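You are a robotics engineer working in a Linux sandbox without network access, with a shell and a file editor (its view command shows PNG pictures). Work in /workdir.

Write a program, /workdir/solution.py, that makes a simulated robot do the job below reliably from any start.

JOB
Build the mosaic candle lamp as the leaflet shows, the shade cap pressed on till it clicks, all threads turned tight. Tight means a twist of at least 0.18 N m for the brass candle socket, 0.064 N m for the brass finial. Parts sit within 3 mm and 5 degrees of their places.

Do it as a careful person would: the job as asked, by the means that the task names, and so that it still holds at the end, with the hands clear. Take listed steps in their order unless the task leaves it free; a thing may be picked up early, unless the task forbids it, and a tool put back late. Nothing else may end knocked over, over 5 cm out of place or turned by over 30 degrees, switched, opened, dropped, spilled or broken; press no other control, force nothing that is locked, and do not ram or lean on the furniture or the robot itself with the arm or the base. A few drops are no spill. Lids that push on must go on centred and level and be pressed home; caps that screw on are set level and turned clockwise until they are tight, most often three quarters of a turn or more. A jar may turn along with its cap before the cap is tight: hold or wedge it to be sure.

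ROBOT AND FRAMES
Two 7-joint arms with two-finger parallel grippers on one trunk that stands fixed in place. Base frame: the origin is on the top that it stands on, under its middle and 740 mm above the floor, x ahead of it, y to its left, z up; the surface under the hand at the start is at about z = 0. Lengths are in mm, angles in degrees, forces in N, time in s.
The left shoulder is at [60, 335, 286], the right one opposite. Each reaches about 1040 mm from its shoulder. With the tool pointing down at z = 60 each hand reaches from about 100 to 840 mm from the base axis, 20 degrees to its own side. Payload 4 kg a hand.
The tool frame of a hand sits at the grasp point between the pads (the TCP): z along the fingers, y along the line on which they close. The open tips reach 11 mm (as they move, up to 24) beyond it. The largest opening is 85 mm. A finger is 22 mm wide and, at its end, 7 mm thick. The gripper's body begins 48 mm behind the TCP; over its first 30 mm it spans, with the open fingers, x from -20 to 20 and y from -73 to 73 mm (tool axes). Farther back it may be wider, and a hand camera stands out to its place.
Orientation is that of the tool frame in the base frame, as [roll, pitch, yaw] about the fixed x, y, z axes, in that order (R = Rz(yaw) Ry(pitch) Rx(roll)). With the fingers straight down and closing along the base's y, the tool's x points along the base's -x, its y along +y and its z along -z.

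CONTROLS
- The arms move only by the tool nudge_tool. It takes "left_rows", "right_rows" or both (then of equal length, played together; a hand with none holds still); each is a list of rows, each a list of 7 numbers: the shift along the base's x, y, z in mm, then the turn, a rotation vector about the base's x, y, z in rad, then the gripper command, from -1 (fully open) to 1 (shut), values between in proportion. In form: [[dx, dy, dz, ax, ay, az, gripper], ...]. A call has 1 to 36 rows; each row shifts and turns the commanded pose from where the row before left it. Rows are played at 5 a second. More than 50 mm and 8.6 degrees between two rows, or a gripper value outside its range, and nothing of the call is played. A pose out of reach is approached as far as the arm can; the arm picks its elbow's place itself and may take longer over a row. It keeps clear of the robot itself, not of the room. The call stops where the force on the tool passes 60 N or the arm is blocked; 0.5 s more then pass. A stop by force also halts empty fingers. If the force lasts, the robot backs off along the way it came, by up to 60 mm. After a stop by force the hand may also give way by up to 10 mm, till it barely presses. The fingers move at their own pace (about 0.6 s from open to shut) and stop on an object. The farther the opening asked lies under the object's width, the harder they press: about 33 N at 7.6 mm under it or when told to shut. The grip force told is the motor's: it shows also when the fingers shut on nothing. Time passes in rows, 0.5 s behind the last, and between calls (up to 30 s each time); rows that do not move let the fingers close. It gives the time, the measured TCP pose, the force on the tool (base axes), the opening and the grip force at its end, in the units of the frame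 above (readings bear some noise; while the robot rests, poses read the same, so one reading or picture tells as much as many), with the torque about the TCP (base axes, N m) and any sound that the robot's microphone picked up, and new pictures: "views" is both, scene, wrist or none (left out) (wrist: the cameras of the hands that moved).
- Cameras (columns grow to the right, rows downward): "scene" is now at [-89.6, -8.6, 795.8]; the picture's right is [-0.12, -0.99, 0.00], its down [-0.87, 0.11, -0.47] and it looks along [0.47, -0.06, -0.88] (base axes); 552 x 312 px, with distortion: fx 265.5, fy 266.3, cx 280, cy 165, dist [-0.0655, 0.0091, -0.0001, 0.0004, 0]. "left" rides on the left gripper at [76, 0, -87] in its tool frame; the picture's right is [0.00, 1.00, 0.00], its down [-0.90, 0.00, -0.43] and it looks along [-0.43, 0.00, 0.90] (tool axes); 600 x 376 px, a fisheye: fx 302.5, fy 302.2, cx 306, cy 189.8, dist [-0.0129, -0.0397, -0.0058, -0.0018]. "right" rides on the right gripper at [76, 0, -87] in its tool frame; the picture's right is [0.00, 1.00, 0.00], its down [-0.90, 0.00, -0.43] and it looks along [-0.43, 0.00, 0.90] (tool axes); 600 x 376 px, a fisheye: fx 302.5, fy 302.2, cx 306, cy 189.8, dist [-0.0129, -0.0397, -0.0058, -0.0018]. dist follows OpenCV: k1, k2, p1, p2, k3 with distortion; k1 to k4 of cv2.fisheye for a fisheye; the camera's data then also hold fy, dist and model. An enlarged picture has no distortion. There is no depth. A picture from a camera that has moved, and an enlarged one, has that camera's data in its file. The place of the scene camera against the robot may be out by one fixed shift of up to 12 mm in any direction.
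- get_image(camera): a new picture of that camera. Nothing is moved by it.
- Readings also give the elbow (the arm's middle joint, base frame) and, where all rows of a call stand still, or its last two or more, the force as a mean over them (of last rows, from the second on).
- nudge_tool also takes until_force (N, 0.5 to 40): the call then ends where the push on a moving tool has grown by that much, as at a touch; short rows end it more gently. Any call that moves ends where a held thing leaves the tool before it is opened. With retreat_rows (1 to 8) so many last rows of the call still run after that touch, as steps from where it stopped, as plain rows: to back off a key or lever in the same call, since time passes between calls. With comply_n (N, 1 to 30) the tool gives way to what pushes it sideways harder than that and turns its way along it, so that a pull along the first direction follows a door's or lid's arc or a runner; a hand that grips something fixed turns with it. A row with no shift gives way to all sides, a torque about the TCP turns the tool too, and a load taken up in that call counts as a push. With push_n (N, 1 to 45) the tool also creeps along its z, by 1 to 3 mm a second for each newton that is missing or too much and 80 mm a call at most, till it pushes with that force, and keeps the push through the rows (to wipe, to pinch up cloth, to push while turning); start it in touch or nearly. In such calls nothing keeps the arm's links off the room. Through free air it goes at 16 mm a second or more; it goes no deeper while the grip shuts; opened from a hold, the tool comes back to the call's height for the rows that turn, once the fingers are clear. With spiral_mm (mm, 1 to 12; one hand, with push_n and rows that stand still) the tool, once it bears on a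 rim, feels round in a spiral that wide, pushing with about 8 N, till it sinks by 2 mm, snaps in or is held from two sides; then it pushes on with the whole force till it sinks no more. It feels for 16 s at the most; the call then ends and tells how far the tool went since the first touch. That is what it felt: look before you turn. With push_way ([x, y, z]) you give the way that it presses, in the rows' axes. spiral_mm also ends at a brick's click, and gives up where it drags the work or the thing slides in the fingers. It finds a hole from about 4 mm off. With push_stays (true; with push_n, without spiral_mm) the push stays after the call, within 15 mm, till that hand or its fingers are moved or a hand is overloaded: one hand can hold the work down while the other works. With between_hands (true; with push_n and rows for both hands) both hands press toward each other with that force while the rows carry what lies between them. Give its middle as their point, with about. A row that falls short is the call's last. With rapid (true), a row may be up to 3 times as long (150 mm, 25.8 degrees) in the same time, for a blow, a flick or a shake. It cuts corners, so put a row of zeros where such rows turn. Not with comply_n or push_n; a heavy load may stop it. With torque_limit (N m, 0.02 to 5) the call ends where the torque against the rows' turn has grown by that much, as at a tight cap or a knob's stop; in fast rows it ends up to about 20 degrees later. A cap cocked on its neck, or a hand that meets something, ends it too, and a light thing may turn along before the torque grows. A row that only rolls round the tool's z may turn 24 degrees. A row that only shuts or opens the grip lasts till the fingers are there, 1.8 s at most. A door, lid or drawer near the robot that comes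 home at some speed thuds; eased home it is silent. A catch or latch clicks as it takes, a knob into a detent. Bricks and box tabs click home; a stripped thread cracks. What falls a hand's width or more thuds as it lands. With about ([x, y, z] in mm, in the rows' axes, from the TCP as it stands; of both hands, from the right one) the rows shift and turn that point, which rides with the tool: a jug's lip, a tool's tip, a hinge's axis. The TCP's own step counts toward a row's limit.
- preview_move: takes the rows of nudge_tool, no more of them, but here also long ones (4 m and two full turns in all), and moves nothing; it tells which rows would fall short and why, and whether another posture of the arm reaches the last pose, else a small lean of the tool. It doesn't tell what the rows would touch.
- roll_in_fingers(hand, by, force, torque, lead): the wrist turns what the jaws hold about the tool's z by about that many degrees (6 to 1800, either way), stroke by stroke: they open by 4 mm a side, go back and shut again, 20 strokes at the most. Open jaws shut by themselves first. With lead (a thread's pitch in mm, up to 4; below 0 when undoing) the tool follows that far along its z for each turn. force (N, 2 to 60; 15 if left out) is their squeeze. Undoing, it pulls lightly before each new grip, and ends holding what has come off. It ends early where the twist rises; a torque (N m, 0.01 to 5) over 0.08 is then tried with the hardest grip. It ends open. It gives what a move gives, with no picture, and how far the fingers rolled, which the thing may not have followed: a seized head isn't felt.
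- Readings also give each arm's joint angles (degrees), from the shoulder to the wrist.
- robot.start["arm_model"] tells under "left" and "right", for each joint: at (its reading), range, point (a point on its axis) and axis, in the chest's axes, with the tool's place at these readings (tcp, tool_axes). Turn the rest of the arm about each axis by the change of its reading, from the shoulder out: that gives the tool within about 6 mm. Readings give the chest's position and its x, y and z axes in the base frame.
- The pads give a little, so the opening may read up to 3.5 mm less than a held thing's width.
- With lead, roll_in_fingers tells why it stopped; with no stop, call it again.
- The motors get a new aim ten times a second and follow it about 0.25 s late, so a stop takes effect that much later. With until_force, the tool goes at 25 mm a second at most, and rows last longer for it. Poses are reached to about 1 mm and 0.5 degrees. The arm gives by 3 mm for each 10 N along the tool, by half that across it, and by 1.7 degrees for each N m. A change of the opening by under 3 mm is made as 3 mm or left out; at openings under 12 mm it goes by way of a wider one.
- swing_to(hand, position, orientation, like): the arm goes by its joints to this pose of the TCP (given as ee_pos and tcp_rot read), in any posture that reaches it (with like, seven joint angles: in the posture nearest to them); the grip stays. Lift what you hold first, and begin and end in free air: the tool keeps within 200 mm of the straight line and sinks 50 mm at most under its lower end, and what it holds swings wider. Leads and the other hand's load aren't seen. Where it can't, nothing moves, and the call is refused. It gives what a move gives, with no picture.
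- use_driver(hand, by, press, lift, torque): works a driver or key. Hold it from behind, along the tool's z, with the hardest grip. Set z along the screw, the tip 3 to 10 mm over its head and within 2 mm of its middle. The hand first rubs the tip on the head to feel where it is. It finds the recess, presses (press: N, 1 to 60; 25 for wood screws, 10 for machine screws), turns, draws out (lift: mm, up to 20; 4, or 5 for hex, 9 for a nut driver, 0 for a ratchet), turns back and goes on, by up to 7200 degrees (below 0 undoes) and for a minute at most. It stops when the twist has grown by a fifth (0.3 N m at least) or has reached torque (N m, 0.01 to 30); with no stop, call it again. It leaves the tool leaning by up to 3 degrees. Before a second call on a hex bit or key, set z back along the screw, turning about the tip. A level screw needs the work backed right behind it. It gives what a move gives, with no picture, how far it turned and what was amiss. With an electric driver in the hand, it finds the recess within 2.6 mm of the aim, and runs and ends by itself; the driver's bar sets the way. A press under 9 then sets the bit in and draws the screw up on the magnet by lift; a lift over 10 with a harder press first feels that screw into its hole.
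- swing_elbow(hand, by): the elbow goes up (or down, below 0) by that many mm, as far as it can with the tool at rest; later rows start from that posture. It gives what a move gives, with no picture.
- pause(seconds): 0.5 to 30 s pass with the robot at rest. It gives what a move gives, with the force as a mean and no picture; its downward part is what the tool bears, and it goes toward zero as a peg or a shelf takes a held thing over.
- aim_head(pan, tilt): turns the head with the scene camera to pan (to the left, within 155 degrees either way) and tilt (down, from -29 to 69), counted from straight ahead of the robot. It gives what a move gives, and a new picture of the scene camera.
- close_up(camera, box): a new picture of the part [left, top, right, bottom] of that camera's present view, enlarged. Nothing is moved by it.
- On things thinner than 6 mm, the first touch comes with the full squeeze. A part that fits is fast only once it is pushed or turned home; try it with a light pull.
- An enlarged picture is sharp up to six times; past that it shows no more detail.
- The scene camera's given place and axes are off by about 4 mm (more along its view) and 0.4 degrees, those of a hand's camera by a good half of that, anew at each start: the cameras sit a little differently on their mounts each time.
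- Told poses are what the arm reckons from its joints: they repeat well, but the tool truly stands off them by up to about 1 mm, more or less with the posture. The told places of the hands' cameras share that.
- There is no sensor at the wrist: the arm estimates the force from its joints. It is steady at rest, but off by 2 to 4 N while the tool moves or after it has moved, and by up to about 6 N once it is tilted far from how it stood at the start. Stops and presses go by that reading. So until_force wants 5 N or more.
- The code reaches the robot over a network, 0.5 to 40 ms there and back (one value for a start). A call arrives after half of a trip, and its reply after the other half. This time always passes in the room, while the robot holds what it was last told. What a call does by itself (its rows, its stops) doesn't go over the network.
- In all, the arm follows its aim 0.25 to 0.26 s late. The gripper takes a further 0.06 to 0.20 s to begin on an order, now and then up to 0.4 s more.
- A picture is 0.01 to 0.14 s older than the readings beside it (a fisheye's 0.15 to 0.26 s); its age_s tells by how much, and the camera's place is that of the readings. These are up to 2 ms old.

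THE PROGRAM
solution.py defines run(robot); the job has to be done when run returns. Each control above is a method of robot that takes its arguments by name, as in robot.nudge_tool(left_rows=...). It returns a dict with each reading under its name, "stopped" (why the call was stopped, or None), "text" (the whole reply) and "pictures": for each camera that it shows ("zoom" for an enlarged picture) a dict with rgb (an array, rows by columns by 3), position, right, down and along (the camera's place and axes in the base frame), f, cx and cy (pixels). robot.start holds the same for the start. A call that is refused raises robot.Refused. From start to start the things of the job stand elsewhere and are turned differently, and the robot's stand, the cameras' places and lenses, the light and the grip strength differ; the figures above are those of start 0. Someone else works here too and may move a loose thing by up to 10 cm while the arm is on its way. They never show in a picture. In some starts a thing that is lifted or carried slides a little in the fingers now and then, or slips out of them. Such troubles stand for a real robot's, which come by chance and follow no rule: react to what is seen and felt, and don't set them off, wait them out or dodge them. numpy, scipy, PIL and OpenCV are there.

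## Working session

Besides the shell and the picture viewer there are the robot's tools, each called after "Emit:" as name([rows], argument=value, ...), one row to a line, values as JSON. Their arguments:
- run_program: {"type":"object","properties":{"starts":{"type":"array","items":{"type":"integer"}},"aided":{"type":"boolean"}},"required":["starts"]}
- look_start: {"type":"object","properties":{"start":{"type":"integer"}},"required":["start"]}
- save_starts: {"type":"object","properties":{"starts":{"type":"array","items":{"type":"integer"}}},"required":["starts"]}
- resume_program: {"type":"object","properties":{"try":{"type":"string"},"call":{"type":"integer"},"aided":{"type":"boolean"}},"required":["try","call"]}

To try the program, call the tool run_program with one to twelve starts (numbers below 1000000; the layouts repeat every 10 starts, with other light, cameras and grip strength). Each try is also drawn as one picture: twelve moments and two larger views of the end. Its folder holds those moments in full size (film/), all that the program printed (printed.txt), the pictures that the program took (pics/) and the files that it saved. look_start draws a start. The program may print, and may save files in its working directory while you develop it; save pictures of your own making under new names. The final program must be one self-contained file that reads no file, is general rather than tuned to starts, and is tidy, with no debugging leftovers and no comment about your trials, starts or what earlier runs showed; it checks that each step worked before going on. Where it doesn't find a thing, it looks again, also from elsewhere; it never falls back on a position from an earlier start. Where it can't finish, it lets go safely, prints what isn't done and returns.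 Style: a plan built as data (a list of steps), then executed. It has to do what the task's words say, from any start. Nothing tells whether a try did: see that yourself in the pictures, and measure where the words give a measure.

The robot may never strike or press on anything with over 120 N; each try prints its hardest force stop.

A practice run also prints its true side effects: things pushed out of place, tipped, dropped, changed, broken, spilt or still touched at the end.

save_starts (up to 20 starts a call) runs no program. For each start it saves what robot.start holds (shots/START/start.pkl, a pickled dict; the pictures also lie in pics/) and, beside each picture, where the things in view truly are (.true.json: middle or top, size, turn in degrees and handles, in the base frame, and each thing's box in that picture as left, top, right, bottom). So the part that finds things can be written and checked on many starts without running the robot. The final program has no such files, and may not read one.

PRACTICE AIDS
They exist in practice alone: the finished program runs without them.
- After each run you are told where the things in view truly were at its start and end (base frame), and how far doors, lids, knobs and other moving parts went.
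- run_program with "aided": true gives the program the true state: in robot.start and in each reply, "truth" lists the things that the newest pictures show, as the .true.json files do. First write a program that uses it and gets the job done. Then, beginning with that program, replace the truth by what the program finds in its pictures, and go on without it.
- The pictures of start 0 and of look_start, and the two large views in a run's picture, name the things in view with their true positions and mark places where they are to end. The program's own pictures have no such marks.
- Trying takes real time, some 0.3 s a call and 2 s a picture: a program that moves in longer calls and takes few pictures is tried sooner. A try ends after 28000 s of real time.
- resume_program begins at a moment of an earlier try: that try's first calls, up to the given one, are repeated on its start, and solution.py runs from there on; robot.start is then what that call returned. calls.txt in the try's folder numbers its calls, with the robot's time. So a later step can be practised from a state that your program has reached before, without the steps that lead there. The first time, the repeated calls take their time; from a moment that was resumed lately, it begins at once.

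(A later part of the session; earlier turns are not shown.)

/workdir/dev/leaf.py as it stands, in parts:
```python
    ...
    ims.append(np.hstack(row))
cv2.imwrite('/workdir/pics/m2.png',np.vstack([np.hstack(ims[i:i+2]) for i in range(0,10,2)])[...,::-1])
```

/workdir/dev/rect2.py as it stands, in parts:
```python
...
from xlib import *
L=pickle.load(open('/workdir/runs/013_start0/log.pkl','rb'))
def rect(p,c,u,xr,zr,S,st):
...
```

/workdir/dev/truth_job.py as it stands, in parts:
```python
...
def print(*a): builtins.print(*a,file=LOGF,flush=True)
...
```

Emit:
run_program(starts=[3,4,6,9,110,211,312,413,514,615,716,817], aided=true)

```text
start 3: the program ran to its end; ended at 231 s after 199 calls; force stops 0; side effects: none; picture: runs/020_start3/film.png
truly, at the start (base frame, mm): brass lamp foot middle [443.0, -73.0, 68.0], turned 159.0 degrees; brass dome middle [675.0, -255.0, 12.0], turned 110.0 degrees; blue bead middle [424.0, 134.0, 9.0], turned 138.0 degrees; brass baluster middle [752.0, -234.0, 22.0], turned 119.0 degrees; red bead middle [606.0, -171.0, 9.0], turned 124.0 degrees; brass shade ring middle [311.0, 5.0, 8.0], turned 111.0 degrees; short lamp candle middle [443.0, -273.0, 19.0], turned 112.0 degrees; mosaic lamp shade middle [165.0, -98.0, 59.0], turned 112.0 degrees; brass candle socket middle [270.0, 102.0, 15.0], turned -51.0 degrees; brass shade cap middle [639.0, -329.0, 18.0], turned -51.0 degrees; brass finial middle [352.0, -176.0, 20.0], turned -26.0 degrees; leaflet middle [395.0, -476.0, 133.0], turned 145.0 degrees
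truly, at the end (base frame, mm): brass lamp foot middle [438.0, -78.0, 68.0], turned 158.0 degrees; brass dome middle [438.0, -78.0, 30.0], turned 135.0 degrees; blue bead middle [438.0, -78.0, 51.0], turned 123.0 degrees; brass baluster middle [437.0, -78.0, 82.0], turned 144.0 degrees; red bead middle [438.0, -78.0, 113.0], turned 141.0 degrees; brass shade ring middle [438.0, -78.0, 130.0], turned 91.0 degrees; short lamp candle middle [438.0, -78.0, 167.0], turned 137.0 degrees; mosaic lamp shade middle [438.0, -77.0, 185.0], turned 80.0 degrees; brass candle socket middle [438.0, -78.0, 147.0], turned 128.0 degrees; brass shade cap middle [186.0, 35.0, 15.0], turned 125.0 degrees; brass finial middle [352.0, -176.0, 20.0], turned -26.0 degrees; leaflet middle [395.0, -476.0, 133.0], turned 145.0 degrees

start 4: the program ran to its end; ended at 249 s after 223 calls; force stops 0; side effects: none; picture: runs/020_start4/film.png
truly, at the start (base frame, mm): brass lamp foot middle [478.0, -119.0, 68.0], turned 144.0 degrees; brass dome middle [606.0, -202.0, 12.0], turned 133.0 degrees; blue bead middle [433.0, 8.0, 9.0], turned 99.0 degrees; brass baluster middle [707.0, -281.0, 22.0], turned 128.0 degrees; red bead middle [668.0, -143.0, 9.0], turned 166.0 degrees; brass shade ring middle [364.0, -34.0, 8.0], turned 161.0 degrees; short lamp candle middle [542.0, -330.0, 19.0], turned 145.0 degrees; mosaic lamp shade middle [203.0, 109.0, 59.0], turned 128.0 degrees; brass candle socket middle [367.0, 168.0, 15.0], turned -63.0 degrees; brass shade cap middle [660.0, -323.0, 18.0], turned -41.0 degrees; brass finial middle [327.0, -137.0, 20.0], turned -48.0 degrees; leaflet middle [409.0, -423.0, 133.0], turned 132.0 degrees
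truly, at the end (base frame, mm): brass lamp foot middle [473.0, -124.0, 68.0], turned 142.0 degrees; brass dome middle [473.0, -124.0, 30.0], turned 152.0 degrees; blue bead middle [473.0, -124.0, 51.0], turned 66.0 degrees; brass baluster middle [473.0, -124.0, 82.0], turned 141.0 degrees; red bead middle [473.0, -124.0, 113.0], turned 175.0 degrees; brass shade ring middle [474.0, -124.0, 130.0], turned 140.0 degrees; short lamp candle middle [473.0, -124.0, 167.0], turned 171.0 degrees; mosaic lamp shade middle [474.0, -124.0, 185.0], turned 79.0 degrees; brass candle socket middle [473.0, -124.0, 147.0], turned 121.0 degrees; brass shade cap middle [474.0, -124.0, 251.0], turned -19.0 degrees; brass finial middle [474.0, -124.0, 285.0], turned -175.0 degrees; leaflet middle [409.0, -423.0, 133.0], turned 132.0 degrees
truly, parts that move: pide box lid flap turns from 90 (shut) to 0 (open) degrees: 0 at the start, 0 to 0 on the way, 0 at the end

start 6: the program ran to its end; ended at 246 s after 221 calls; force stops 0; side effects: none; picture: runs/020_start6/film.png
truly, at the start (base frame, mm): brass lamp foot middle [435.0, -113.0, 68.0], turned 122.0 degrees; brass dome middle [577.0, -165.0, 12.0], turned 131.0 degrees; blue bead middle [485.0, 11.0, 9.0], turned 157.0 degrees; brass baluster middle [710.0, -290.0, 22.0], turned 109.0 degrees; red bead middle [638.0, -238.0, 9.0], turned 158.0 degrees; brass shade ring middle [366.0, 39.0, 8.0], turned 131.0 degrees; short lamp candle middle [495.0, -213.0, 19.0], turned 162.0 degrees; mosaic lamp shade middle [197.0, 91.0, 59.0], turned 128.0 degrees; brass candle socket middle [298.0, 142.0, 15.0], turned -57.0 degrees; brass shade cap middle [514.0, -312.0, 18.0], turned -64.0 degrees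; brass finial middle [289.0, -75.0, 20.0], turned -57.0 degrees; leaflet middle [375.0, -425.0, 133.0], turned 127.0 degrees
truly, at the end (base frame, mm): brass lamp foot middle [435.0, -113.0, 68.0], turned 121.0 degrees; brass dome middle [435.0, -113.0, 30.0], turned 149.0 degrees; blue bead middle [434.0, -113.0, 51.0], turned 157.0 degrees; brass baluster middle [435.0, -113.0, 82.0], turned 134.0 degrees; red bead middle [435.0, -113.0, 113.0], turned 177.0 degrees; brass shade ring middle [434.0, -113.0, 130.0], turned 99.0 degrees; short lamp candle middle [435.0, -113.0, 167.0], turned -153.0 degrees; mosaic lamp shade middle [434.0, -114.0, 185.0], turned 69.0 degrees; brass candle socket middle [435.0, -113.0, 147.0], turned 143.0 degrees; brass shade cap middle [434.0, -114.0, 251.0], turned -53.0 degrees; brass finial middle [434.0, -114.0, 285.0], turned 135.0 degrees; leaflet middle [375.0, -425.0, 133.0], turned 127.0 degrees
truly, parts that move: pide box lid flap turns from 90 (shut) to 0 (open) degrees: 0 at the start, 0 to 0 on the way, 0 at the end

start 9: the program ran to its end; ended at 138 s after 141 calls; force stops 0; side effects: none; picture: runs/020_start9/film.png
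truly, at the start (base frame, mm): brass lamp foot middle [415.0, -147.0, 68.0], turned 175.0 degrees; brass dome middle [661.0, -209.0, 12.0], turned 151.0 degrees; blue bead middle [497.0, 55.0, 9.0], turned 102.0 degrees; brass baluster middle [710.0, -287.0, 22.0], turned 153.0 degrees; red bead middle [612.0, -130.0, 9.0], turned 142.0 degrees; brass shade ring middle [304.0, 36.0, 8.0], turned 129.0 degrees; short lamp candle middle [530.0, -231.0, 19.0], turned 119.0 degrees; mosaic lamp shade middle [189.0, 74.0, 59.0], turned 128.0 degrees; brass candle socket middle [272.0, 166.0, 15.0], turned -13.0 degrees; brass shade cap middle [619.0, -316.0, 18.0], turned -53.0 degrees; brass finial middle [314.0, -227.0, 20.0], turned -66.0 degrees; leaflet middle [419.0, -483.0, 133.0], turned 126.0 degrees
truly, at the end (base frame, mm): brass lamp foot middle [415.0, -147.0, 68.0], turned 175.0 degrees; brass dome middle [415.0, -147.0, 30.0], turned -177.0 degrees; blue bead middle [415.0, -147.0, 51.0], turned 86.0 degrees; brass baluster middle [415.0, -147.0, 82.0], turned 178.0 degrees; red bead middle [415.0, -147.0, 113.0], turned 150.0 degrees; brass shade ring middle [415.0, -147.0, 130.0], turned 122.0 degrees; short lamp candle middle [530.0, -231.0, 19.0], turned 119.0 degrees; mosaic lamp shade middle [189.0, 74.0, 59.0], turned 128.0 degrees; brass candle socket middle [216.0, 170.0, 16.0], turned -123.0 degrees; brass shade cap middle [619.0, -316.0, 18.0], turned -53.0 degrees; brass finial middle [314.0, -227.0, 20.0], turned -66.0 degrees
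truly, parts that move: pide box lid flap turns from 90 (shut) to 0 (open) degrees: 0 at the start, 0 to 0 on the way, 0 at the end

start 110: the program ran to its end; ended at 264 s after 225 calls; force stops 0; side effects: none; picture: runs/020_start110/film.png
truly, at the start (base frame, mm): brass lamp foot middle [443.0, -140.0, 68.0], turned 146.0 degrees; brass dome middle [670.0, -230.0, 12.0], turned 109.0 degrees; blue bead middle [315.0, 72.0, 9.0], turned 103.0 degrees; brass baluster middle [544.0, -317.0, 22.0], turned 120.0 degrees; red bead middle [591.0, -65.0, 9.0], turned 107.0 degrees; brass shade ring middle [252.0, -23.0, 8.0], turned 169.0 degrees; short lamp candle middle [480.0, -271.0, 19.0], turned 161.0 degrees; mosaic lamp shade middle [136.0, 51.0, 59.0], turned 145.0 degrees; brass candle socket middle [235.0, 103.0, 15.0], turned -77.0 degrees; brass shade cap middle [612.0, -389.0, 18.0], turned -74.0 degrees; brass finial middle [338.0, -93.0, 20.0], turned -16.0 degrees; leaflet middle [368.0, -370.0, 133.0], turned 132.0 degrees
truly, at the end (base frame, mm): brass lamp foot middle [441.0, -147.0, 68.0], turned 144.0 degrees; brass dome middle [441.0, -147.0, 30.0], turned 109.0 degrees; blue bead middle [441.0, -147.0, 51.0], turned 81.0 degrees; brass baluster middle [441.0, -147.0, 82.0], turned 149.0 degrees; red bead middle [441.0, -147.0, 113.0], turned 106.0 degrees; brass shade ring middle [442.0, -147.0, 130.0], turned 117.0 degrees; short lamp candle middle [441.0, -147.0, 167.0], turned 179.0 degrees; mosaic lamp shade middle [441.0, -147.0, 185.0], turned 89.0 degrees; brass candle socket middle [441.0, -147.0, 147.0], turned 123.0 degrees; brass shade cap middle [441.0, -147.0, 251.0], turned -42.0 degrees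; brass finial middle [441.0, -147.0, 285.0], turned 129.0 degrees; leaflet middle [368.0, -370.0, 133.0], turned 132.0 degrees
truly, parts that move: pide box lid flap turns from 90 (shut) to 0 (open) degrees: 0 at the start, 0 to 0 on the way, 0 at the end

start 211: the program ran to its end; ended at 263 s after 241 calls; force stops 0; side effects: none; picture: runs/020_start211/film.png
truly, at the start (base frame, mm): brass lamp foot middle [477.0, -158.0, 68.0], turned 119.0 degrees; brass dome middle [703.0, -190.0, 12.0], turned 125.0 degrees; blue bead middle [358.0, -13.0, 9.0], turned 99.0 degrees; brass baluster middle [689.0, -307.0, 22.0], turned 164.0 degrees; red bead middle [617.0, -142.0, 9.0], turned 116.0 degrees; brass shade ring middle [296.0, 48.0, 8.0], turned 128.0 degrees; short lamp candle middle [589.0, -222.0, 19.0], turned 121.0 degrees; mosaic lamp shade middle [145.0, -62.0, 59.0], turned 165.0 degrees; brass candle socket middle [343.0, 202.0, 15.0], turned -21.0 degrees; brass shade cap middle [647.0, -387.0, 18.0], turned -43.0 degrees; brass finial middle [336.0, -166.0, 20.0], turned -6.0 degrees; leaflet middle [421.0, -459.0, 133.0], turned 130.0 degrees
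truly, at the end (base frame, mm): brass lamp foot middle [478.0, -158.0, 68.0], turned 117.0 degrees; brass dome middle [478.0, -159.0, 30.0], turned 145.0 degrees; blue bead middle [478.0, -158.0, 51.0], turned 67.0 degrees; brass baluster middle [478.0, -158.0, 82.0], turned -179.0 degrees; red bead middle [478.0, -159.0, 113.0], turned 117.0 degrees; brass shade ring middle [478.0, -158.0, 130.0], turned 90.0 degrees; short lamp candle middle [478.0, -158.0, 167.0], turned 134.0 degrees; mosaic lamp shade middle [478.0, -158.0, 185.0], turned 109.0 degrees; brass candle socket middle [478.0, -158.0, 147.0], turned 150.0 degrees; brass shade cap middle [478.0, -158.0, 251.0], turned -20.0 degrees; brass finial middle [478.0, -158.0, 285.0], turned 176.0 degrees; leaflet middle [421.0, -459.0, 133.0], turned 130.0 degrees

start 312: the program ran to its end; ended at 224 s after 215 calls; force stops 0; side effects: none; picture: runs/020_start312/film.png
truly, at the start (base frame, mm): brass lamp foot middle [338.0, -59.0, 68.0], turned 137.0 degrees; brass dome middle [480.0, -74.0, 12.0], turned 127.0 degrees; blue bead middle [223.0, 106.0, 9.0], turned 112.0 degrees; brass baluster middle [626.0, -266.0, 22.0], turned 137.0 degrees; red bead middle [561.0, -1.0, 9.0], turned 113.0 degrees; brass shade ring middle [404.0, 54.0, 8.0], turned 123.0 degrees; short lamp candle middle [393.0, -153.0, 19.0], turned 169.0 degrees; mosaic lamp shade middle [116.0, 151.0, 59.0], turned 166.0 degrees; brass candle socket middle [326.0, 237.0, 15.0], turned -76.0 degrees; brass shade cap middle [532.0, -280.0, 18.0], turned -6.0 degrees; brass finial middle [281.0, 53.0, 20.0], turned -44.0 degrees; leaflet middle [244.0, -235.0, 133.0], turned 130.0 degrees
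truly, at the end (base frame, mm): brass lamp foot middle [338.0, -59.0, 68.0], turned 137.0 degrees; brass dome middle [338.0, -59.0, 30.0], turned 135.0 degrees; blue bead middle [338.0, -59.0, 51.0], turned 171.0 degrees; brass baluster middle [338.0, -59.0, 82.0], turned 173.0 degrees; red bead middle [338.0, -59.0, 113.0], turned 124.0 degrees; brass shade ring middle [338.0, -59.0, 130.0], turned 112.0 degrees; short lamp candle middle [338.0, -59.0, 167.0], turned 155.0 degrees; mosaic lamp shade middle [338.0, -60.0, 185.0], turned 117.0 degrees; brass candle socket middle [338.0, -59.0, 147.0], turned 118.0 degrees; brass shade cap middle [338.0, -60.0, 251.0], turned 21.0 degrees; brass finial middle [338.0, -60.0, 285.0], turned 150.0 degrees; leaflet middle [244.0, -235.0, 133.0], turned 130.0 degrees
truly, parts that move: pide box lid flap turns from 90 (shut) to 0 (open) degrees: 0 at the start, 0 to 0 on the way, 0 at the end

start 413: the program ran to its end; ended at 263 s after 228 calls; force stops 0; side effects: none; picture: runs/020_start413/film.png
truly, at the start (base frame, mm): brass lamp foot middle [443.0, -73.0, 68.0], turned 159.0 degrees; brass dome middle [675.0, -255.0, 12.0], turned 110.0 degrees; blue bead middle [424.0, 134.0, 9.0], turned 138.0 degrees; brass baluster middle [752.0, -234.0, 22.0], turned 119.0 degrees; red bead middle [606.0, -171.0, 9.0], turned 124.0 degrees; brass shade ring middle [311.0, 5.0, 8.0], turned 111.0 degrees; short lamp candle middle [443.0, -273.0, 19.0], turned 112.0 degrees; mosaic lamp shade middle [165.0, -98.0, 59.0], turned 112.0 degrees; brass candle socket middle [270.0, 102.0, 15.0], turned -51.0 degrees; brass shade cap middle [639.0, -329.0, 18.0], turned -51.0 degrees; brass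 finial middle [352.0, -176.0, 20.0], turned -26.0 degrees; leaflet middle [395.0, -476.0, 133.0], turned 145.0 degrees
truly, at the end (base frame, mm): brass lamp foot middle [443.0, -75.0, 68.0], turned 159.0 degrees; brass dome middle [443.0, -75.0, 30.0], turned 132.0 degrees; blue bead middle [443.0, -74.0, 51.0], turned 121.0 degrees; brass baluster middle [443.0, -75.0, 82.0], turned 155.0 degrees; red bead middle [443.0, -75.0, 113.0], turned 141.0 degrees; brass shade ring middle [443.0, -75.0, 130.0], turned 90.0 degrees; short lamp candle middle [443.0, -75.0, 167.0], turned 137.0 degrees; mosaic lamp shade middle [443.0, -76.0, 185.0], turned 70.0 degrees; brass candle socket middle [443.0, -75.0, 147.0], turned 133.0 degrees; brass shade cap middle [443.0, -76.0, 251.0], turned -28.0 degrees; brass finial middle [443.0, -76.0, 285.0], turned -50.0 degrees

start 514: the program ran to its end; ended at 82 s after 82 calls; force stops 0; side effects: none; picture: runs/020_start514/film.png
truly, at the start (base frame, mm): brass lamp foot middle [478.0, -119.0, 68.0], turned 144.0 degrees; brass dome middle [606.0, -202.0, 12.0], turned 133.0 degrees; blue bead middle [433.0, 8.0, 9.0], turned 99.0 degrees; brass baluster middle [707.0, -281.0, 22.0], turned 128.0 degrees; red bead middle [668.0, -143.0, 9.0], turned 166.0 degrees; brass shade ring middle [364.0, -34.0, 8.0], turned 161.0 degrees; short lamp candle middle [541.0, -331.0, 19.0], turned 145.0 degrees; mosaic lamp shade middle [203.0, 109.0, 59.0], turned 128.0 degrees; brass candle socket middle [367.0, 168.0, 15.0], turned -63.0 degrees; brass shade cap middle [660.0, -323.0, 18.0], turned -41.0 degrees; brass finial middle [327.0, -138.0, 20.0], turned -48.0 degrees; leaflet middle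 [408.0, -423.0, 133.0], turned 132.0 degrees
truly, at the end (base frame, mm): brass lamp foot middle [478.0, -119.0, 68.0], turned 144.0 degrees; brass dome middle [478.0, -118.0, 30.0], turned 150.0 degrees; blue bead middle [477.0, -118.0, 51.0], turned 74.0 degrees; brass baluster middle [752.0, -273.0, 15.0], turned 90.0 degrees; red bead middle [668.0, -143.0, 9.0], turned 166.0 degrees; brass shade ring middle [364.0, -34.0, 8.0], turned 161.0 degrees; short lamp candle middle [541.0, -331.0, 19.0], turned 145.0 degrees; mosaic lamp shade middle [203.0, 109.0, 59.0], turned 128.0 degrees; brass candle socket middle [367.0, 168.0, 15.0], turned -63.0 degrees; brass shade cap middle [660.0, -323.0, 18.0], turned -41.0 degrees; brass finial middle [327.0, -138.0, 20.0], turned -48.0 degrees; leaflet middle [408.0, -423.0, 133.0], turned 132.0 degrees

start 615: the program ran to its end; ended at 47 s after 49 calls; force stops 0; side effects: none; picture: runs/020_start615/film.png
truly, at the start (base frame, mm): brass lamp foot middle [389.0, -84.0, 68.0], turned 165.0 degrees; brass dome middle [580.0, -160.0, 12.0], turned 161.0 degrees; blue bead middle [272.0, 152.0, 9.0], turned 116.0 degrees; brass baluster middle [599.0, -237.0, 22.0], turned 128.0 degrees; red bead middle [566.0, -52.0, 9.0], turned 132.0 degrees; brass shade ring middle [305.0, 28.0, 8.0], turned 157.0 degrees; short lamp candle middle [456.0, -175.0, 19.0], turned 140.0 degrees; mosaic lamp shade middle [103.0, 178.0, 59.0], turned 107.0 degrees; brass candle socket middle [360.0, 216.0, 15.0], turned -32.0 degrees; brass shade cap middle [545.0, -285.0, 18.0], turned -67.0 degrees; brass finial middle [196.0, -45.0, 20.0], turned -75.0 degrees; leaflet middle [381.0, -406.0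, 133.0], turned 124.0 degrees
truly, at the end (base frame, mm): brass lamp foot middle [389.0, -84.0, 68.0], turned 165.0 degrees; brass dome middle [340.0, -23.0, 12.0], turned -34.0 degrees; blue bead middle [272.0, 152.0, 9.0], turned 116.0 degrees; brass baluster middle [599.0, -237.0, 22.0], turned 128.0 degrees; red bead middle [566.0, -52.0, 9.0], turned 132.0 degrees; brass shade ring middle [303.0, 31.0, 8.0], turned 159.0 degrees; short lamp candle middle [456.0, -175.0, 19.0], turned 140.0 degrees; mosaic lamp shade middle [103.0, 178.0, 59.0], turned 107.0 degrees; brass candle socket middle [360.0, 216.0, 15.0], turned -32.0 degrees; brass shade cap middle [545.0, -285.0, 18.0], turned -67.0 degrees; brass finial middle [196.0, -45.0, 20.0], turned -75.0 degrees; leaflet middle [381.0, -406.0, 133.0], turned 124.0 degrees

start 716: the program ran to its end; ended at 220 s after 217 calls; force stops 0; side effects: none; picture: runs/020_start716/film.png
truly, at the start (base frame, mm): brass lamp foot middle [435.0, -113.0, 68.0], turned 122.0 degrees; brass dome middle [577.0, -165.0, 12.0], turned 131.0 degrees; blue bead middle [485.0, 11.0, 9.0], turned 157.0 degrees; brass baluster middle [710.0, -290.0, 22.0], turned 109.0 degrees; red bead middle [638.0, -238.0, 9.0], turned 158.0 degrees; brass shade ring middle [366.0, 39.0, 8.0], turned 131.0 degrees; short lamp candle middle [495.0, -213.0, 19.0], turned 162.0 degrees; mosaic lamp shade middle [197.0, 91.0, 59.0], turned 128.0 degrees; brass candle socket middle [298.0, 142.0, 15.0], turned -57.0 degrees; brass shade cap middle [514.0, -312.0, 18.0], turned -64.0 degrees; brass finial middle [289.0, -75.0, 20.0], turned -57.0 degrees; leaflet middle [375.0, -425.0, 133.0], turned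 127.0 degrees
truly, at the end (base frame, mm): brass lamp foot middle [435.0, -113.0, 68.0], turned 122.0 degrees; brass dome middle [435.0, -113.0, 30.0], turned 150.0 degrees; blue bead middle [435.0, -113.0, 51.0], turned 159.0 degrees; brass baluster middle [435.0, -113.0, 82.0], turned 135.0 degrees; red bead middle [435.0, -113.0, 113.0], turned 179.0 degrees; brass shade ring middle [435.0, -113.0, 130.0], turned 111.0 degrees; short lamp candle middle [435.0, -114.0, 167.0], turned -153.0 degrees; mosaic lamp shade middle [435.0, -113.0, 185.0], turned 73.0 degrees; brass candle socket middle [435.0, -113.0, 147.0], turned 147.0 degrees; brass shade cap middle [435.0, -113.0, 251.0], turned -46.0 degrees; brass finial middle [435.0, -113.0, 285.0], turned 135.0 degrees; leaflet middle [375.0, -425.0, 133.0], turned 127.0 degrees
truly, parts that move: pide box lid flap turns from 90 (shut) to 0 (open) degrees: 0 at the start, 0 to 0 on the way, 0 at the end

start 817: the program ran to its end; ended at 226 s after 214 calls; force stops 0; side effects: none; picture: runs/020_start817/film.png
truly, at the start (base frame, mm): brass lamp foot middle [433.0, -154.0, 68.0], turned 163.0 degrees; brass dome middle [684.0, -155.0, 12.0], turned 159.0 degrees; blue bead middle [355.0, -26.0, 9.0], turned 123.0 degrees; brass baluster middle [686.0, -263.0, 22.0], turned 162.0 degrees; red bead middle [584.0, -90.0, 9.0], turned 111.0 degrees; brass shade ring middle [311.0, 22.0, 8.0], turned 137.0 degrees; short lamp candle middle [572.0, -265.0, 19.0], turned 124.0 degrees; mosaic lamp shade middle [196.0, -50.0, 59.0], turned 104.0 degrees; brass candle socket middle [385.0, 193.0, 15.0], turned -42.0 degrees; brass shade cap middle [726.0, -330.0, 18.0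], turned -79.0 degrees; brass finial middle [301.0, -246.0, 20.0], turned -57.0 degrees; leaflet middle [422.0, -479.0, 133.0], turned 130.0 degrees
truly, at the end (base frame, mm): brass lamp foot middle [433.0, -154.0, 68.0], turned 163.0 degrees; brass dome middle [433.0, -154.0, 30.0], turned 170.0 degrees; blue bead middle [433.0, -154.0, 51.0], turned 37.0 degrees; brass baluster middle [433.0, -154.0, 82.0], turned -139.0 degrees; red bead middle [433.0, -154.0, 113.0], turned 112.0 degrees; brass shade ring middle [433.0, -154.0, 130.0], turned 103.0 degrees; short lamp candle middle [433.0, -154.0, 167.0], turned 142.0 degrees; mosaic lamp shade middle [434.0, -155.0, 185.0], turned 59.0 degrees; brass candle socket middle [433.0, -154.0, 147.0], turned 141.0 degrees; brass shade cap middle [434.0, -155.0, 251.0], turned -61.0 degrees; brass finial middle [434.0, -155.0, 285.0], turned -123.0 degrees; leaflet middle [422.0, -479.0, 133.0], turned 130.0 degrees
```

```bash
cd /workdir; python - <<'E'
import glob,re
for s in [3,4,6,9,110,211,312,413,514,615,716,817]:
    L=open(f'runs/020_start{s}/trace.txt').read().split('\n')
    print('==',s)
    for i,l in enumerate(L):
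        if l.startswith(('LOST','JAM','BUMP','STOP','TROUBLE')): print('  ',l[:170]); 
        if l.startswith('LOST'): print('      ',re.sub(r'F \[.*el \d+','',L[i-1])[:260])
        if l.startswith('INHAND'):
            v=[float(x) for x in re.search(r'\[(.*)\]',l).group(1).split()]; t=float(re.search(r'tilt (\S+)',l).group(1))
            if max(map(abs,v))>1.4 or t>2: print('  ',l)
        if l.startswith('CHANGE'):
            a,b=[eval(x) for x in re.findall(r'\[.*?\]',l)]
            if b[2]<70 and (a[2]<100 or float(l.split()[-1])>5 or abs(a[0]-b[0])>5) and (abs(a[0]-b[0])+abs(a[1]-b[1])>3): print('  ',l)
E
```

```text
== 3
   JAM
   CHANGE brass lamp foot [443.0, -73.0, 68.0] -> [438.0, -78.0, 68.0] tilt 0
   JAM
   LOST shade cap the right hand did not arrive: stopped in row 14 (right hand): the held thing left the tool; the commanded pose is now the measured one
          225.6 nudge r [509.7, -167.1, 305.0] [179.7, -0.1, 37.2]  stopped in row 14 (right hand): the held thing left the tool; the commanded pose is now the measured one ['heard: thud']
   CHANGE brass shade cap [639.0, -329.0, 18.0] -> [266.0, -75.0, 34.0] tilt 66
   CHANGE brass shade cap [266.0, -75.0, 34.0] -> [186.0, 35.0, 15.0] tilt 142
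   TROUBLE lying shade cap
== 4
   CHANGE blue bead [433.0, 8.0, 9.0] -> [477.0, 49.0, 9.0] tilt 0
   JAM
   CHANGE brass lamp foot [478.0, -119.0, 68.0] -> [473.0, -124.0, 68.0] tilt 0
   CHANGE brass dome [478.0, -119.0, 30.0] -> [473.0, -124.0, 30.0] tilt 0
== 6
   JAM
== 9
   INHAND red bead [-0.9  0.5  0.6] tilt 3 w 25.7
   CHANGE brass shade ring [304.0, 36.0, 8.0] -> [273.0, 114.0, 8.0] tilt 0
   LOST candle socket the right hand did not arrive: stopped in row 5 (right hand): the held thing left the tool; the commanded pose is now the measured one
          132.5 nudge r [272.9, 165.6, 181.7] [180.0, 0.0, 82.1]  stopped in row 5 (right hand): the held thing left the tool; the commanded pose is now the measured one 
   CHANGE brass candle socket [273.0, 166.0, 15.0] -> [215.0, 169.0, 16.0] tilt 87
   TROUBLE lying candle socket
== 110
   JAM
   CHANGE brass lamp foot [443.0, -140.0, 68.0] -> [440.0, -144.0, 68.0] tilt 0
   CHANGE brass dome [442.0, -140.0, 30.0] -> [439.0, -144.0, 30.0] tilt 0
   JAM
   CHANGE brass lamp foot [440.0, -144.0, 68.0] -> [441.0, -147.0, 68.0] tilt 0
   CHANGE brass dome [439.0, -144.0, 30.0] -> [441.0, -147.0, 30.0] tilt 0
   CHANGE blue bead [440.0, -144.0, 51.0] -> [441.0, -147.0, 51.0] tilt 0
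   INHAND finial [-0.5 -1.5  0.2] tilt 1 w 24.5
== 211
   LOST dome the right hand did not arrive: stopped in row 4 (right hand): the held thing left the tool; the commanded pose is now the measured one
          37.5 nudge r [703.5, -190.0, 149.8] [-179.9, 0.1, 27.9]  stopped in row 4 (right hand): the held thing left the tool; the commanded pose is now the measured one 
   CHANGE brass dome [703.0, -189.0, 12.0] -> [709.0, -191.0, 12.0] tilt 0
   CHANGE brass dome [709.0, -191.0, 12.0] -> [762.0, -215.0, 12.0] tilt 0
   INHAND shade ring [-2.5 -0.9  1.1] tilt 1 w 57.4
   JAM
   INHAND shade [ 2.2 -0.4  6.2] tilt 1 w 42.5
== 312
== 413
   JAM
   CHANGE brass baluster [752.0, -234.0, 22.0] -> [724.0, -173.0, 22.0] tilt 0
   JAM
== 514
   INHAND dome [-0.5 -0.3  3.1] tilt 0 w 49.6
   LOST baluster the right hand did not arrive: stopped in row 4 (right hand): the held thing left the tool; the commanded pose is now the measured one
          76.1 nudge r [705.9, -280.5, 158.9] [180.0, -0.3, 30.2]  stopped in row 4 (right hand): the held thing left the tool; the commanded pose is now the measured one 
   CHANGE brass baluster [706.0, -281.0, 22.0] -> [752.0, -273.0, 15.0] tilt 99
   TROUBLE lying baluster
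== 615
   LOST dome the right hand did not arrive: stopped in row 13 (right hand): the held thing left the tool; the commanded pose is now the measured one
          40.8 nudge r [388.7, -83.0, 170.4] [-179.8, 0.2, 52.4]  stopped in row 13 (right hand): the held thing left the tool; the commanded pose is now the measured one ['heard: thud']
   CHANGE brass dome [579.0, -160.0, 12.0] -> [369.0, -67.0, 54.0] tilt 98
   CHANGE brass dome [369.0, -67.0, 54.0] -> [340.0, -23.0, 12.0] tilt 180
   CHANGE brass shade ring [305.0, 28.0, 8.0] -> [303.0, 31.0, 8.0] tilt 0
   TROUBLE lying dome
== 716
== 817
```

```bash
cd /workdir && for s in 3 4 6 110 211 413; do echo == $s; grep -B4 -A2 '^JAM' runs/020_start$s/trace.txt | grep -v CHANGE | sed -E 's/ q \[.*el [0-9]+//; s/ Tz [-0-9.]+//; s/nudge r //; s/\(right hand\): the force on the tool changed.*//' | cut -c1-200; done | head -70
```

```text
== 3
   41.4 [443.7, -73.1, 170.0] [179.9, -0.1, 49.3] F [-0.2, 0.5, -0.4] w 52.0 38.9  
   44.0 [443.3, -73.1, 138.3] [180.0, 0.0, 49.4] F [-0.9, -1.0, -1.3] w 52.0 38.7 stopped in row 10 
DOWN dome 114.3 70
JAM
   65.1 [439.6, -79.1, 87.9] [179.9, -0.8, 49.2] F [6.5, -0.9, 6.8] w 52.0 38.5  ['the right tool went since the first touch: [-3.4, -5.8, 0.4]']
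   66.1 [438.2, -79.3, 87.4] [179.8, -1.0, 49.5] F [-4.4, -1.3, 1.2] w 52.0 39.2 stopped in row 2 
--
   171.7 [437.9, -77.7, 217.5] [179.9, -0.1, 49.0] F [-1.4, 1.0, -0.7] w 23.9 38.9  
   173.3 [438.1, -78.4, 204.4] [179.9, -0.1, 49.0] F [-1.7, -1.7, -2.4] w 23.9 39.6 stopped in row 6 
DOWN candle 158.4 138
JAM
   191.2 [437.9, -78.1, 193.4] [179.8, 0.1, 48.6] F [-1.8, -5.8, 8.4] w 23.9 38.4  ['the right tool went since the first touch: [-0.4, 0.4, 0.0]']
   192.3 [437.7, -78.3, 193.5] [179.7, -0.4, 49.3] F [-1.3, -2.5, 0.0] w 23.9 38.6 stopped in row 3 
== 4
   65.5 [477.9, -119.4, 172.5] [-179.8, 0.2, 42.5] F [0.8, 1.2, 0.1] w 25.5 21.7  
   68.0 [477.0, -119.2, 143.0] [-179.8, 0.2, 42.5] F [1.5, 1.0, 0.7] w 25.5 21.2 stopped in row 9 
DOWN blue bead 117.0 68
JAM
   90.4 [472.1, -124.8, 87.9] [179.8, -0.8, 40.7] F [-1.7, 0.8, 9.5] w 25.5 21.7  ['the right tool went since the first touch: [-5.1, -5.6, 0.0]']
   91.5 [471.5, -125.5, 88.5] [-179.8, -0.6, 40.7] F [2.9, 1.6, 0.8] w 25.5 21.4  
== 6
   158.2 [434.7, -113.3, 217.9] [-179.7, -0.2, 45.6] F [4.0, 0.5, 0.4] w 23.9 35.6  
   159.8 [434.8, -113.3, 204.3] [-179.7, -0.2, 45.6] F [1.3, 2.5, 1.8] w 23.9 36.3 stopped in row 6 
DOWN candle 158.3 138
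JAM
   177.7 [434.4, -113.2, 192.8] [-180.0, -0.6, 45.7] F [-1.3, -0.8, 8.5] w 23.9 36.0  ['the right tool went since the first touch: [0.0, 0.0, -0.1]']
   178.7 [434.5, -113.1, 192.9] [-180.0, -0.4, 45.7] F [1.1, 0.6, 3.2] w 23.9 35.9 stopped in row 3 
== 110
   61.9 [443.1, -139.6, 171.5] [-179.8, 0.1, 42.0] F [0.4, 2.4, -1.3] w 26.3 21.3  
   64.9 [443.4, -139.9, 130.6] [-179.8, 0.1, 42.0] F [1.6, -1.3, -0.3] w 26.3 22.0 stopped in row 13 
DOWN blue bead 104.6 68
JAM
   84.9 [440.5, -144.0, 86.9] [179.9, -0.3, 40.0] F [0.3, 1.5, 7.5] w 25.9 21.1  ['the right tool went since the first touch: [-3.3, -4.3, 0.0]']
   86.1 [439.9, -144.8, 89.9] [179.9, -0.3, 40.0] F [0.9, 1.0, -1.2] w 25.9 21.3  
--
   101.8 [439.5, -143.7, 178.4] [180.0, 0.3, 41.7] F [1.5, 1.6, -0.9] w 31.7 22.0  
   105.8 [439.6, -144.4, 117.2] [180.0, 0.3, 41.7] F [0.8, -1.6, -2.2] w 31.7 21.1 stopped in row 18 
DOWN baluster 84.2 61
JAM
   115.5 [440.7, -147.3, 91.8] [-179.7, -0.2, 41.3] F [3.4, -3.1, 1.3] w 31.3 21.3 stopped in row 3 (right hand): it sank and bears again, or is held from two sides; the commanded pose is now the meas
   116.5 [440.5, -147.7, 92.6] [-179.7, -0.2, 41.3] F [4.3, -3.3, -1.3] w 31.3 22.2  
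== 211
   173.9 [478.4, -158.0, 217.6] [179.8, -0.2, 38.1] F [2.3, 0.1, 0.4] w 24.1 37.7  
   175.5 [478.1, -158.1, 205.8] [179.8, -0.2, 38.1] F [-0.4, 0.0, 0.8] w 24.1 37.9 stopped in row 5 
DOWN candle 159.8 138
JAM
   193.3 [478.0, -157.8, 194.8] [179.5, -0.6, 39.3] F [1.0, -2.4, 9.7] w 24.1 37.7  ['the right tool went since the first touch: [0.0, 0.2, -0.3]']
   194.4 [477.7, -158.0, 195.0] [179.6, -0.6, 38.4] F [3.7, -0.1, 1.7] w 24.1 38.0 stopped in row 3 
== 413
   59.8 [443.7, -73.8, 171.7] [179.9, -0.1, 49.6] F [0.5, 1.1, -0.8] w 25.6 25.0  
   61.3 [444.3, -73.7, 161.7] [179.9, -0.1, 49.6] F [-0.5, 1.6, 0.8] w 25.6 24.1 stopped in row 5 
DOWN blue bead 135.7 68
JAM
   69.7 [441.9, -73.3, 87.1] [179.9, 0.2, 49.6] F [1.0, 0.3, 0.7] w 25.6 24.5 stopped in row 3 (right hand): it sank and bears again, or is held from two sides; the commanded pose is now the measured 
   70.8 [441.9, -73.1, 94.2] [179.9, 0.2, 49.6] F [0.5, 0.2, -0.2] w 25.6 24.9  
--
   92.5 [443.5, -72.8, 179.1] [180.0, 0.1, 49.3] F [-0.6, 0.6, -1.2] w 32.8 24.6  
   94.8 [443.3, -71.9, 151.9] [180.0, 0.0, 49.3] F [-0.5, 2.2, -1.9] w 32.8 24.2 stopped in row 9 
DOWN baluster 118.9 61
JAM
   117.6 [443.0, -74.3, 91.0] [179.8, -1.0, 48.1] F [5.2, 8.5, 3.5] w 32.4 24.0  ['the right tool went since the first touch: [-0.2, -2.1, -2.3]']
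   118.6 [441.0, -76.5, 91.5] [180.0, -0.5, 48.5] F [4.3, 6.6, 0.0] w 31.6 21.4  
```

```bash
cd /workdir && cat > dev/data.py <<'E'
import pickle,glob,cv2,numpy as np,re
def load(run):
    L=pickle.load(open(glob.glob(f'/workdir/runs/{run}/log.pkl')[0],'rb'))
    return L
def pic(e):
    p=dict(e['pic']);p['rgb']=cv2.imdecode(p['rgb'],1);return p
def runs(*pats): return [d.split('/')[-1] for p in pats for d in sorted(glob.glob(f'/workdir/runs/{p}*')) if glob.glob(d+'/log.pkl')]
def montage(ims,out,cols=4,sz=400,tags=None):
    R=[];h=max(int(i.shape[0]*sz/i.shape[1]) for i in ims);h=min(h,sz)
    for k,im in enumerate(ims):
        s=min(sz/im.shape[1],h/im.shape[0]); im=cv2.resize(im,None,fx=s,fy=s,interpolation=cv2.INTER_AREA if s<1 else cv2.INTER_CUBIC)
        if im.ndim==2: im=np.dstack([im]*3)
        c=np.zeros((h,sz,3),np.uint8); c[:im.shape[0],:im.shape[1]]=im[:h,:sz]
        if tags: cv2.putText(c,str(tags[k]),(3,14),0,.45,(255,255,0),1)
        R.append(c)
    while len(R)%cols: R.append(np.zeros_like(R[0]))
    cv2.imwrite('/workdir/pics/'+out,np.vstack([np.hstack(R[i:i+cols]) for i in range(0,len(R),cols)])[...,::-1])
E
cd dev && python - <<'E'
from data import *
ims=[];tags=[]
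for r in runs('020'):
    L=load(r)
    e=[e for e in L if e['tag']=='survey0'][0];ims.append(pic(e)['rgb']);tags.append(r)
montage(ims,'m1.png',3,560,tags)
E
grep -c snap ../runs/020*/trace.txt | paste -sd' '
```

```text
../runs/020_start110/trace.txt:1 ../runs/020_start211/trace.txt:1 ../runs/020_start3/trace.txt:0 ../runs/020_start312/trace.txt:1 ../runs/020_start4/trace.txt:1 ../runs/020_start413/trace.txt:1 ../runs/020_start514/trace.txt:0 ../runs/020_start6/trace.txt:1 ../runs/020_start615/trace.txt:0 ../runs/020_start716/trace.txt:1 ../runs/020_start817/trace.txt:1 ../runs/020_start9/trace.txt:0
```

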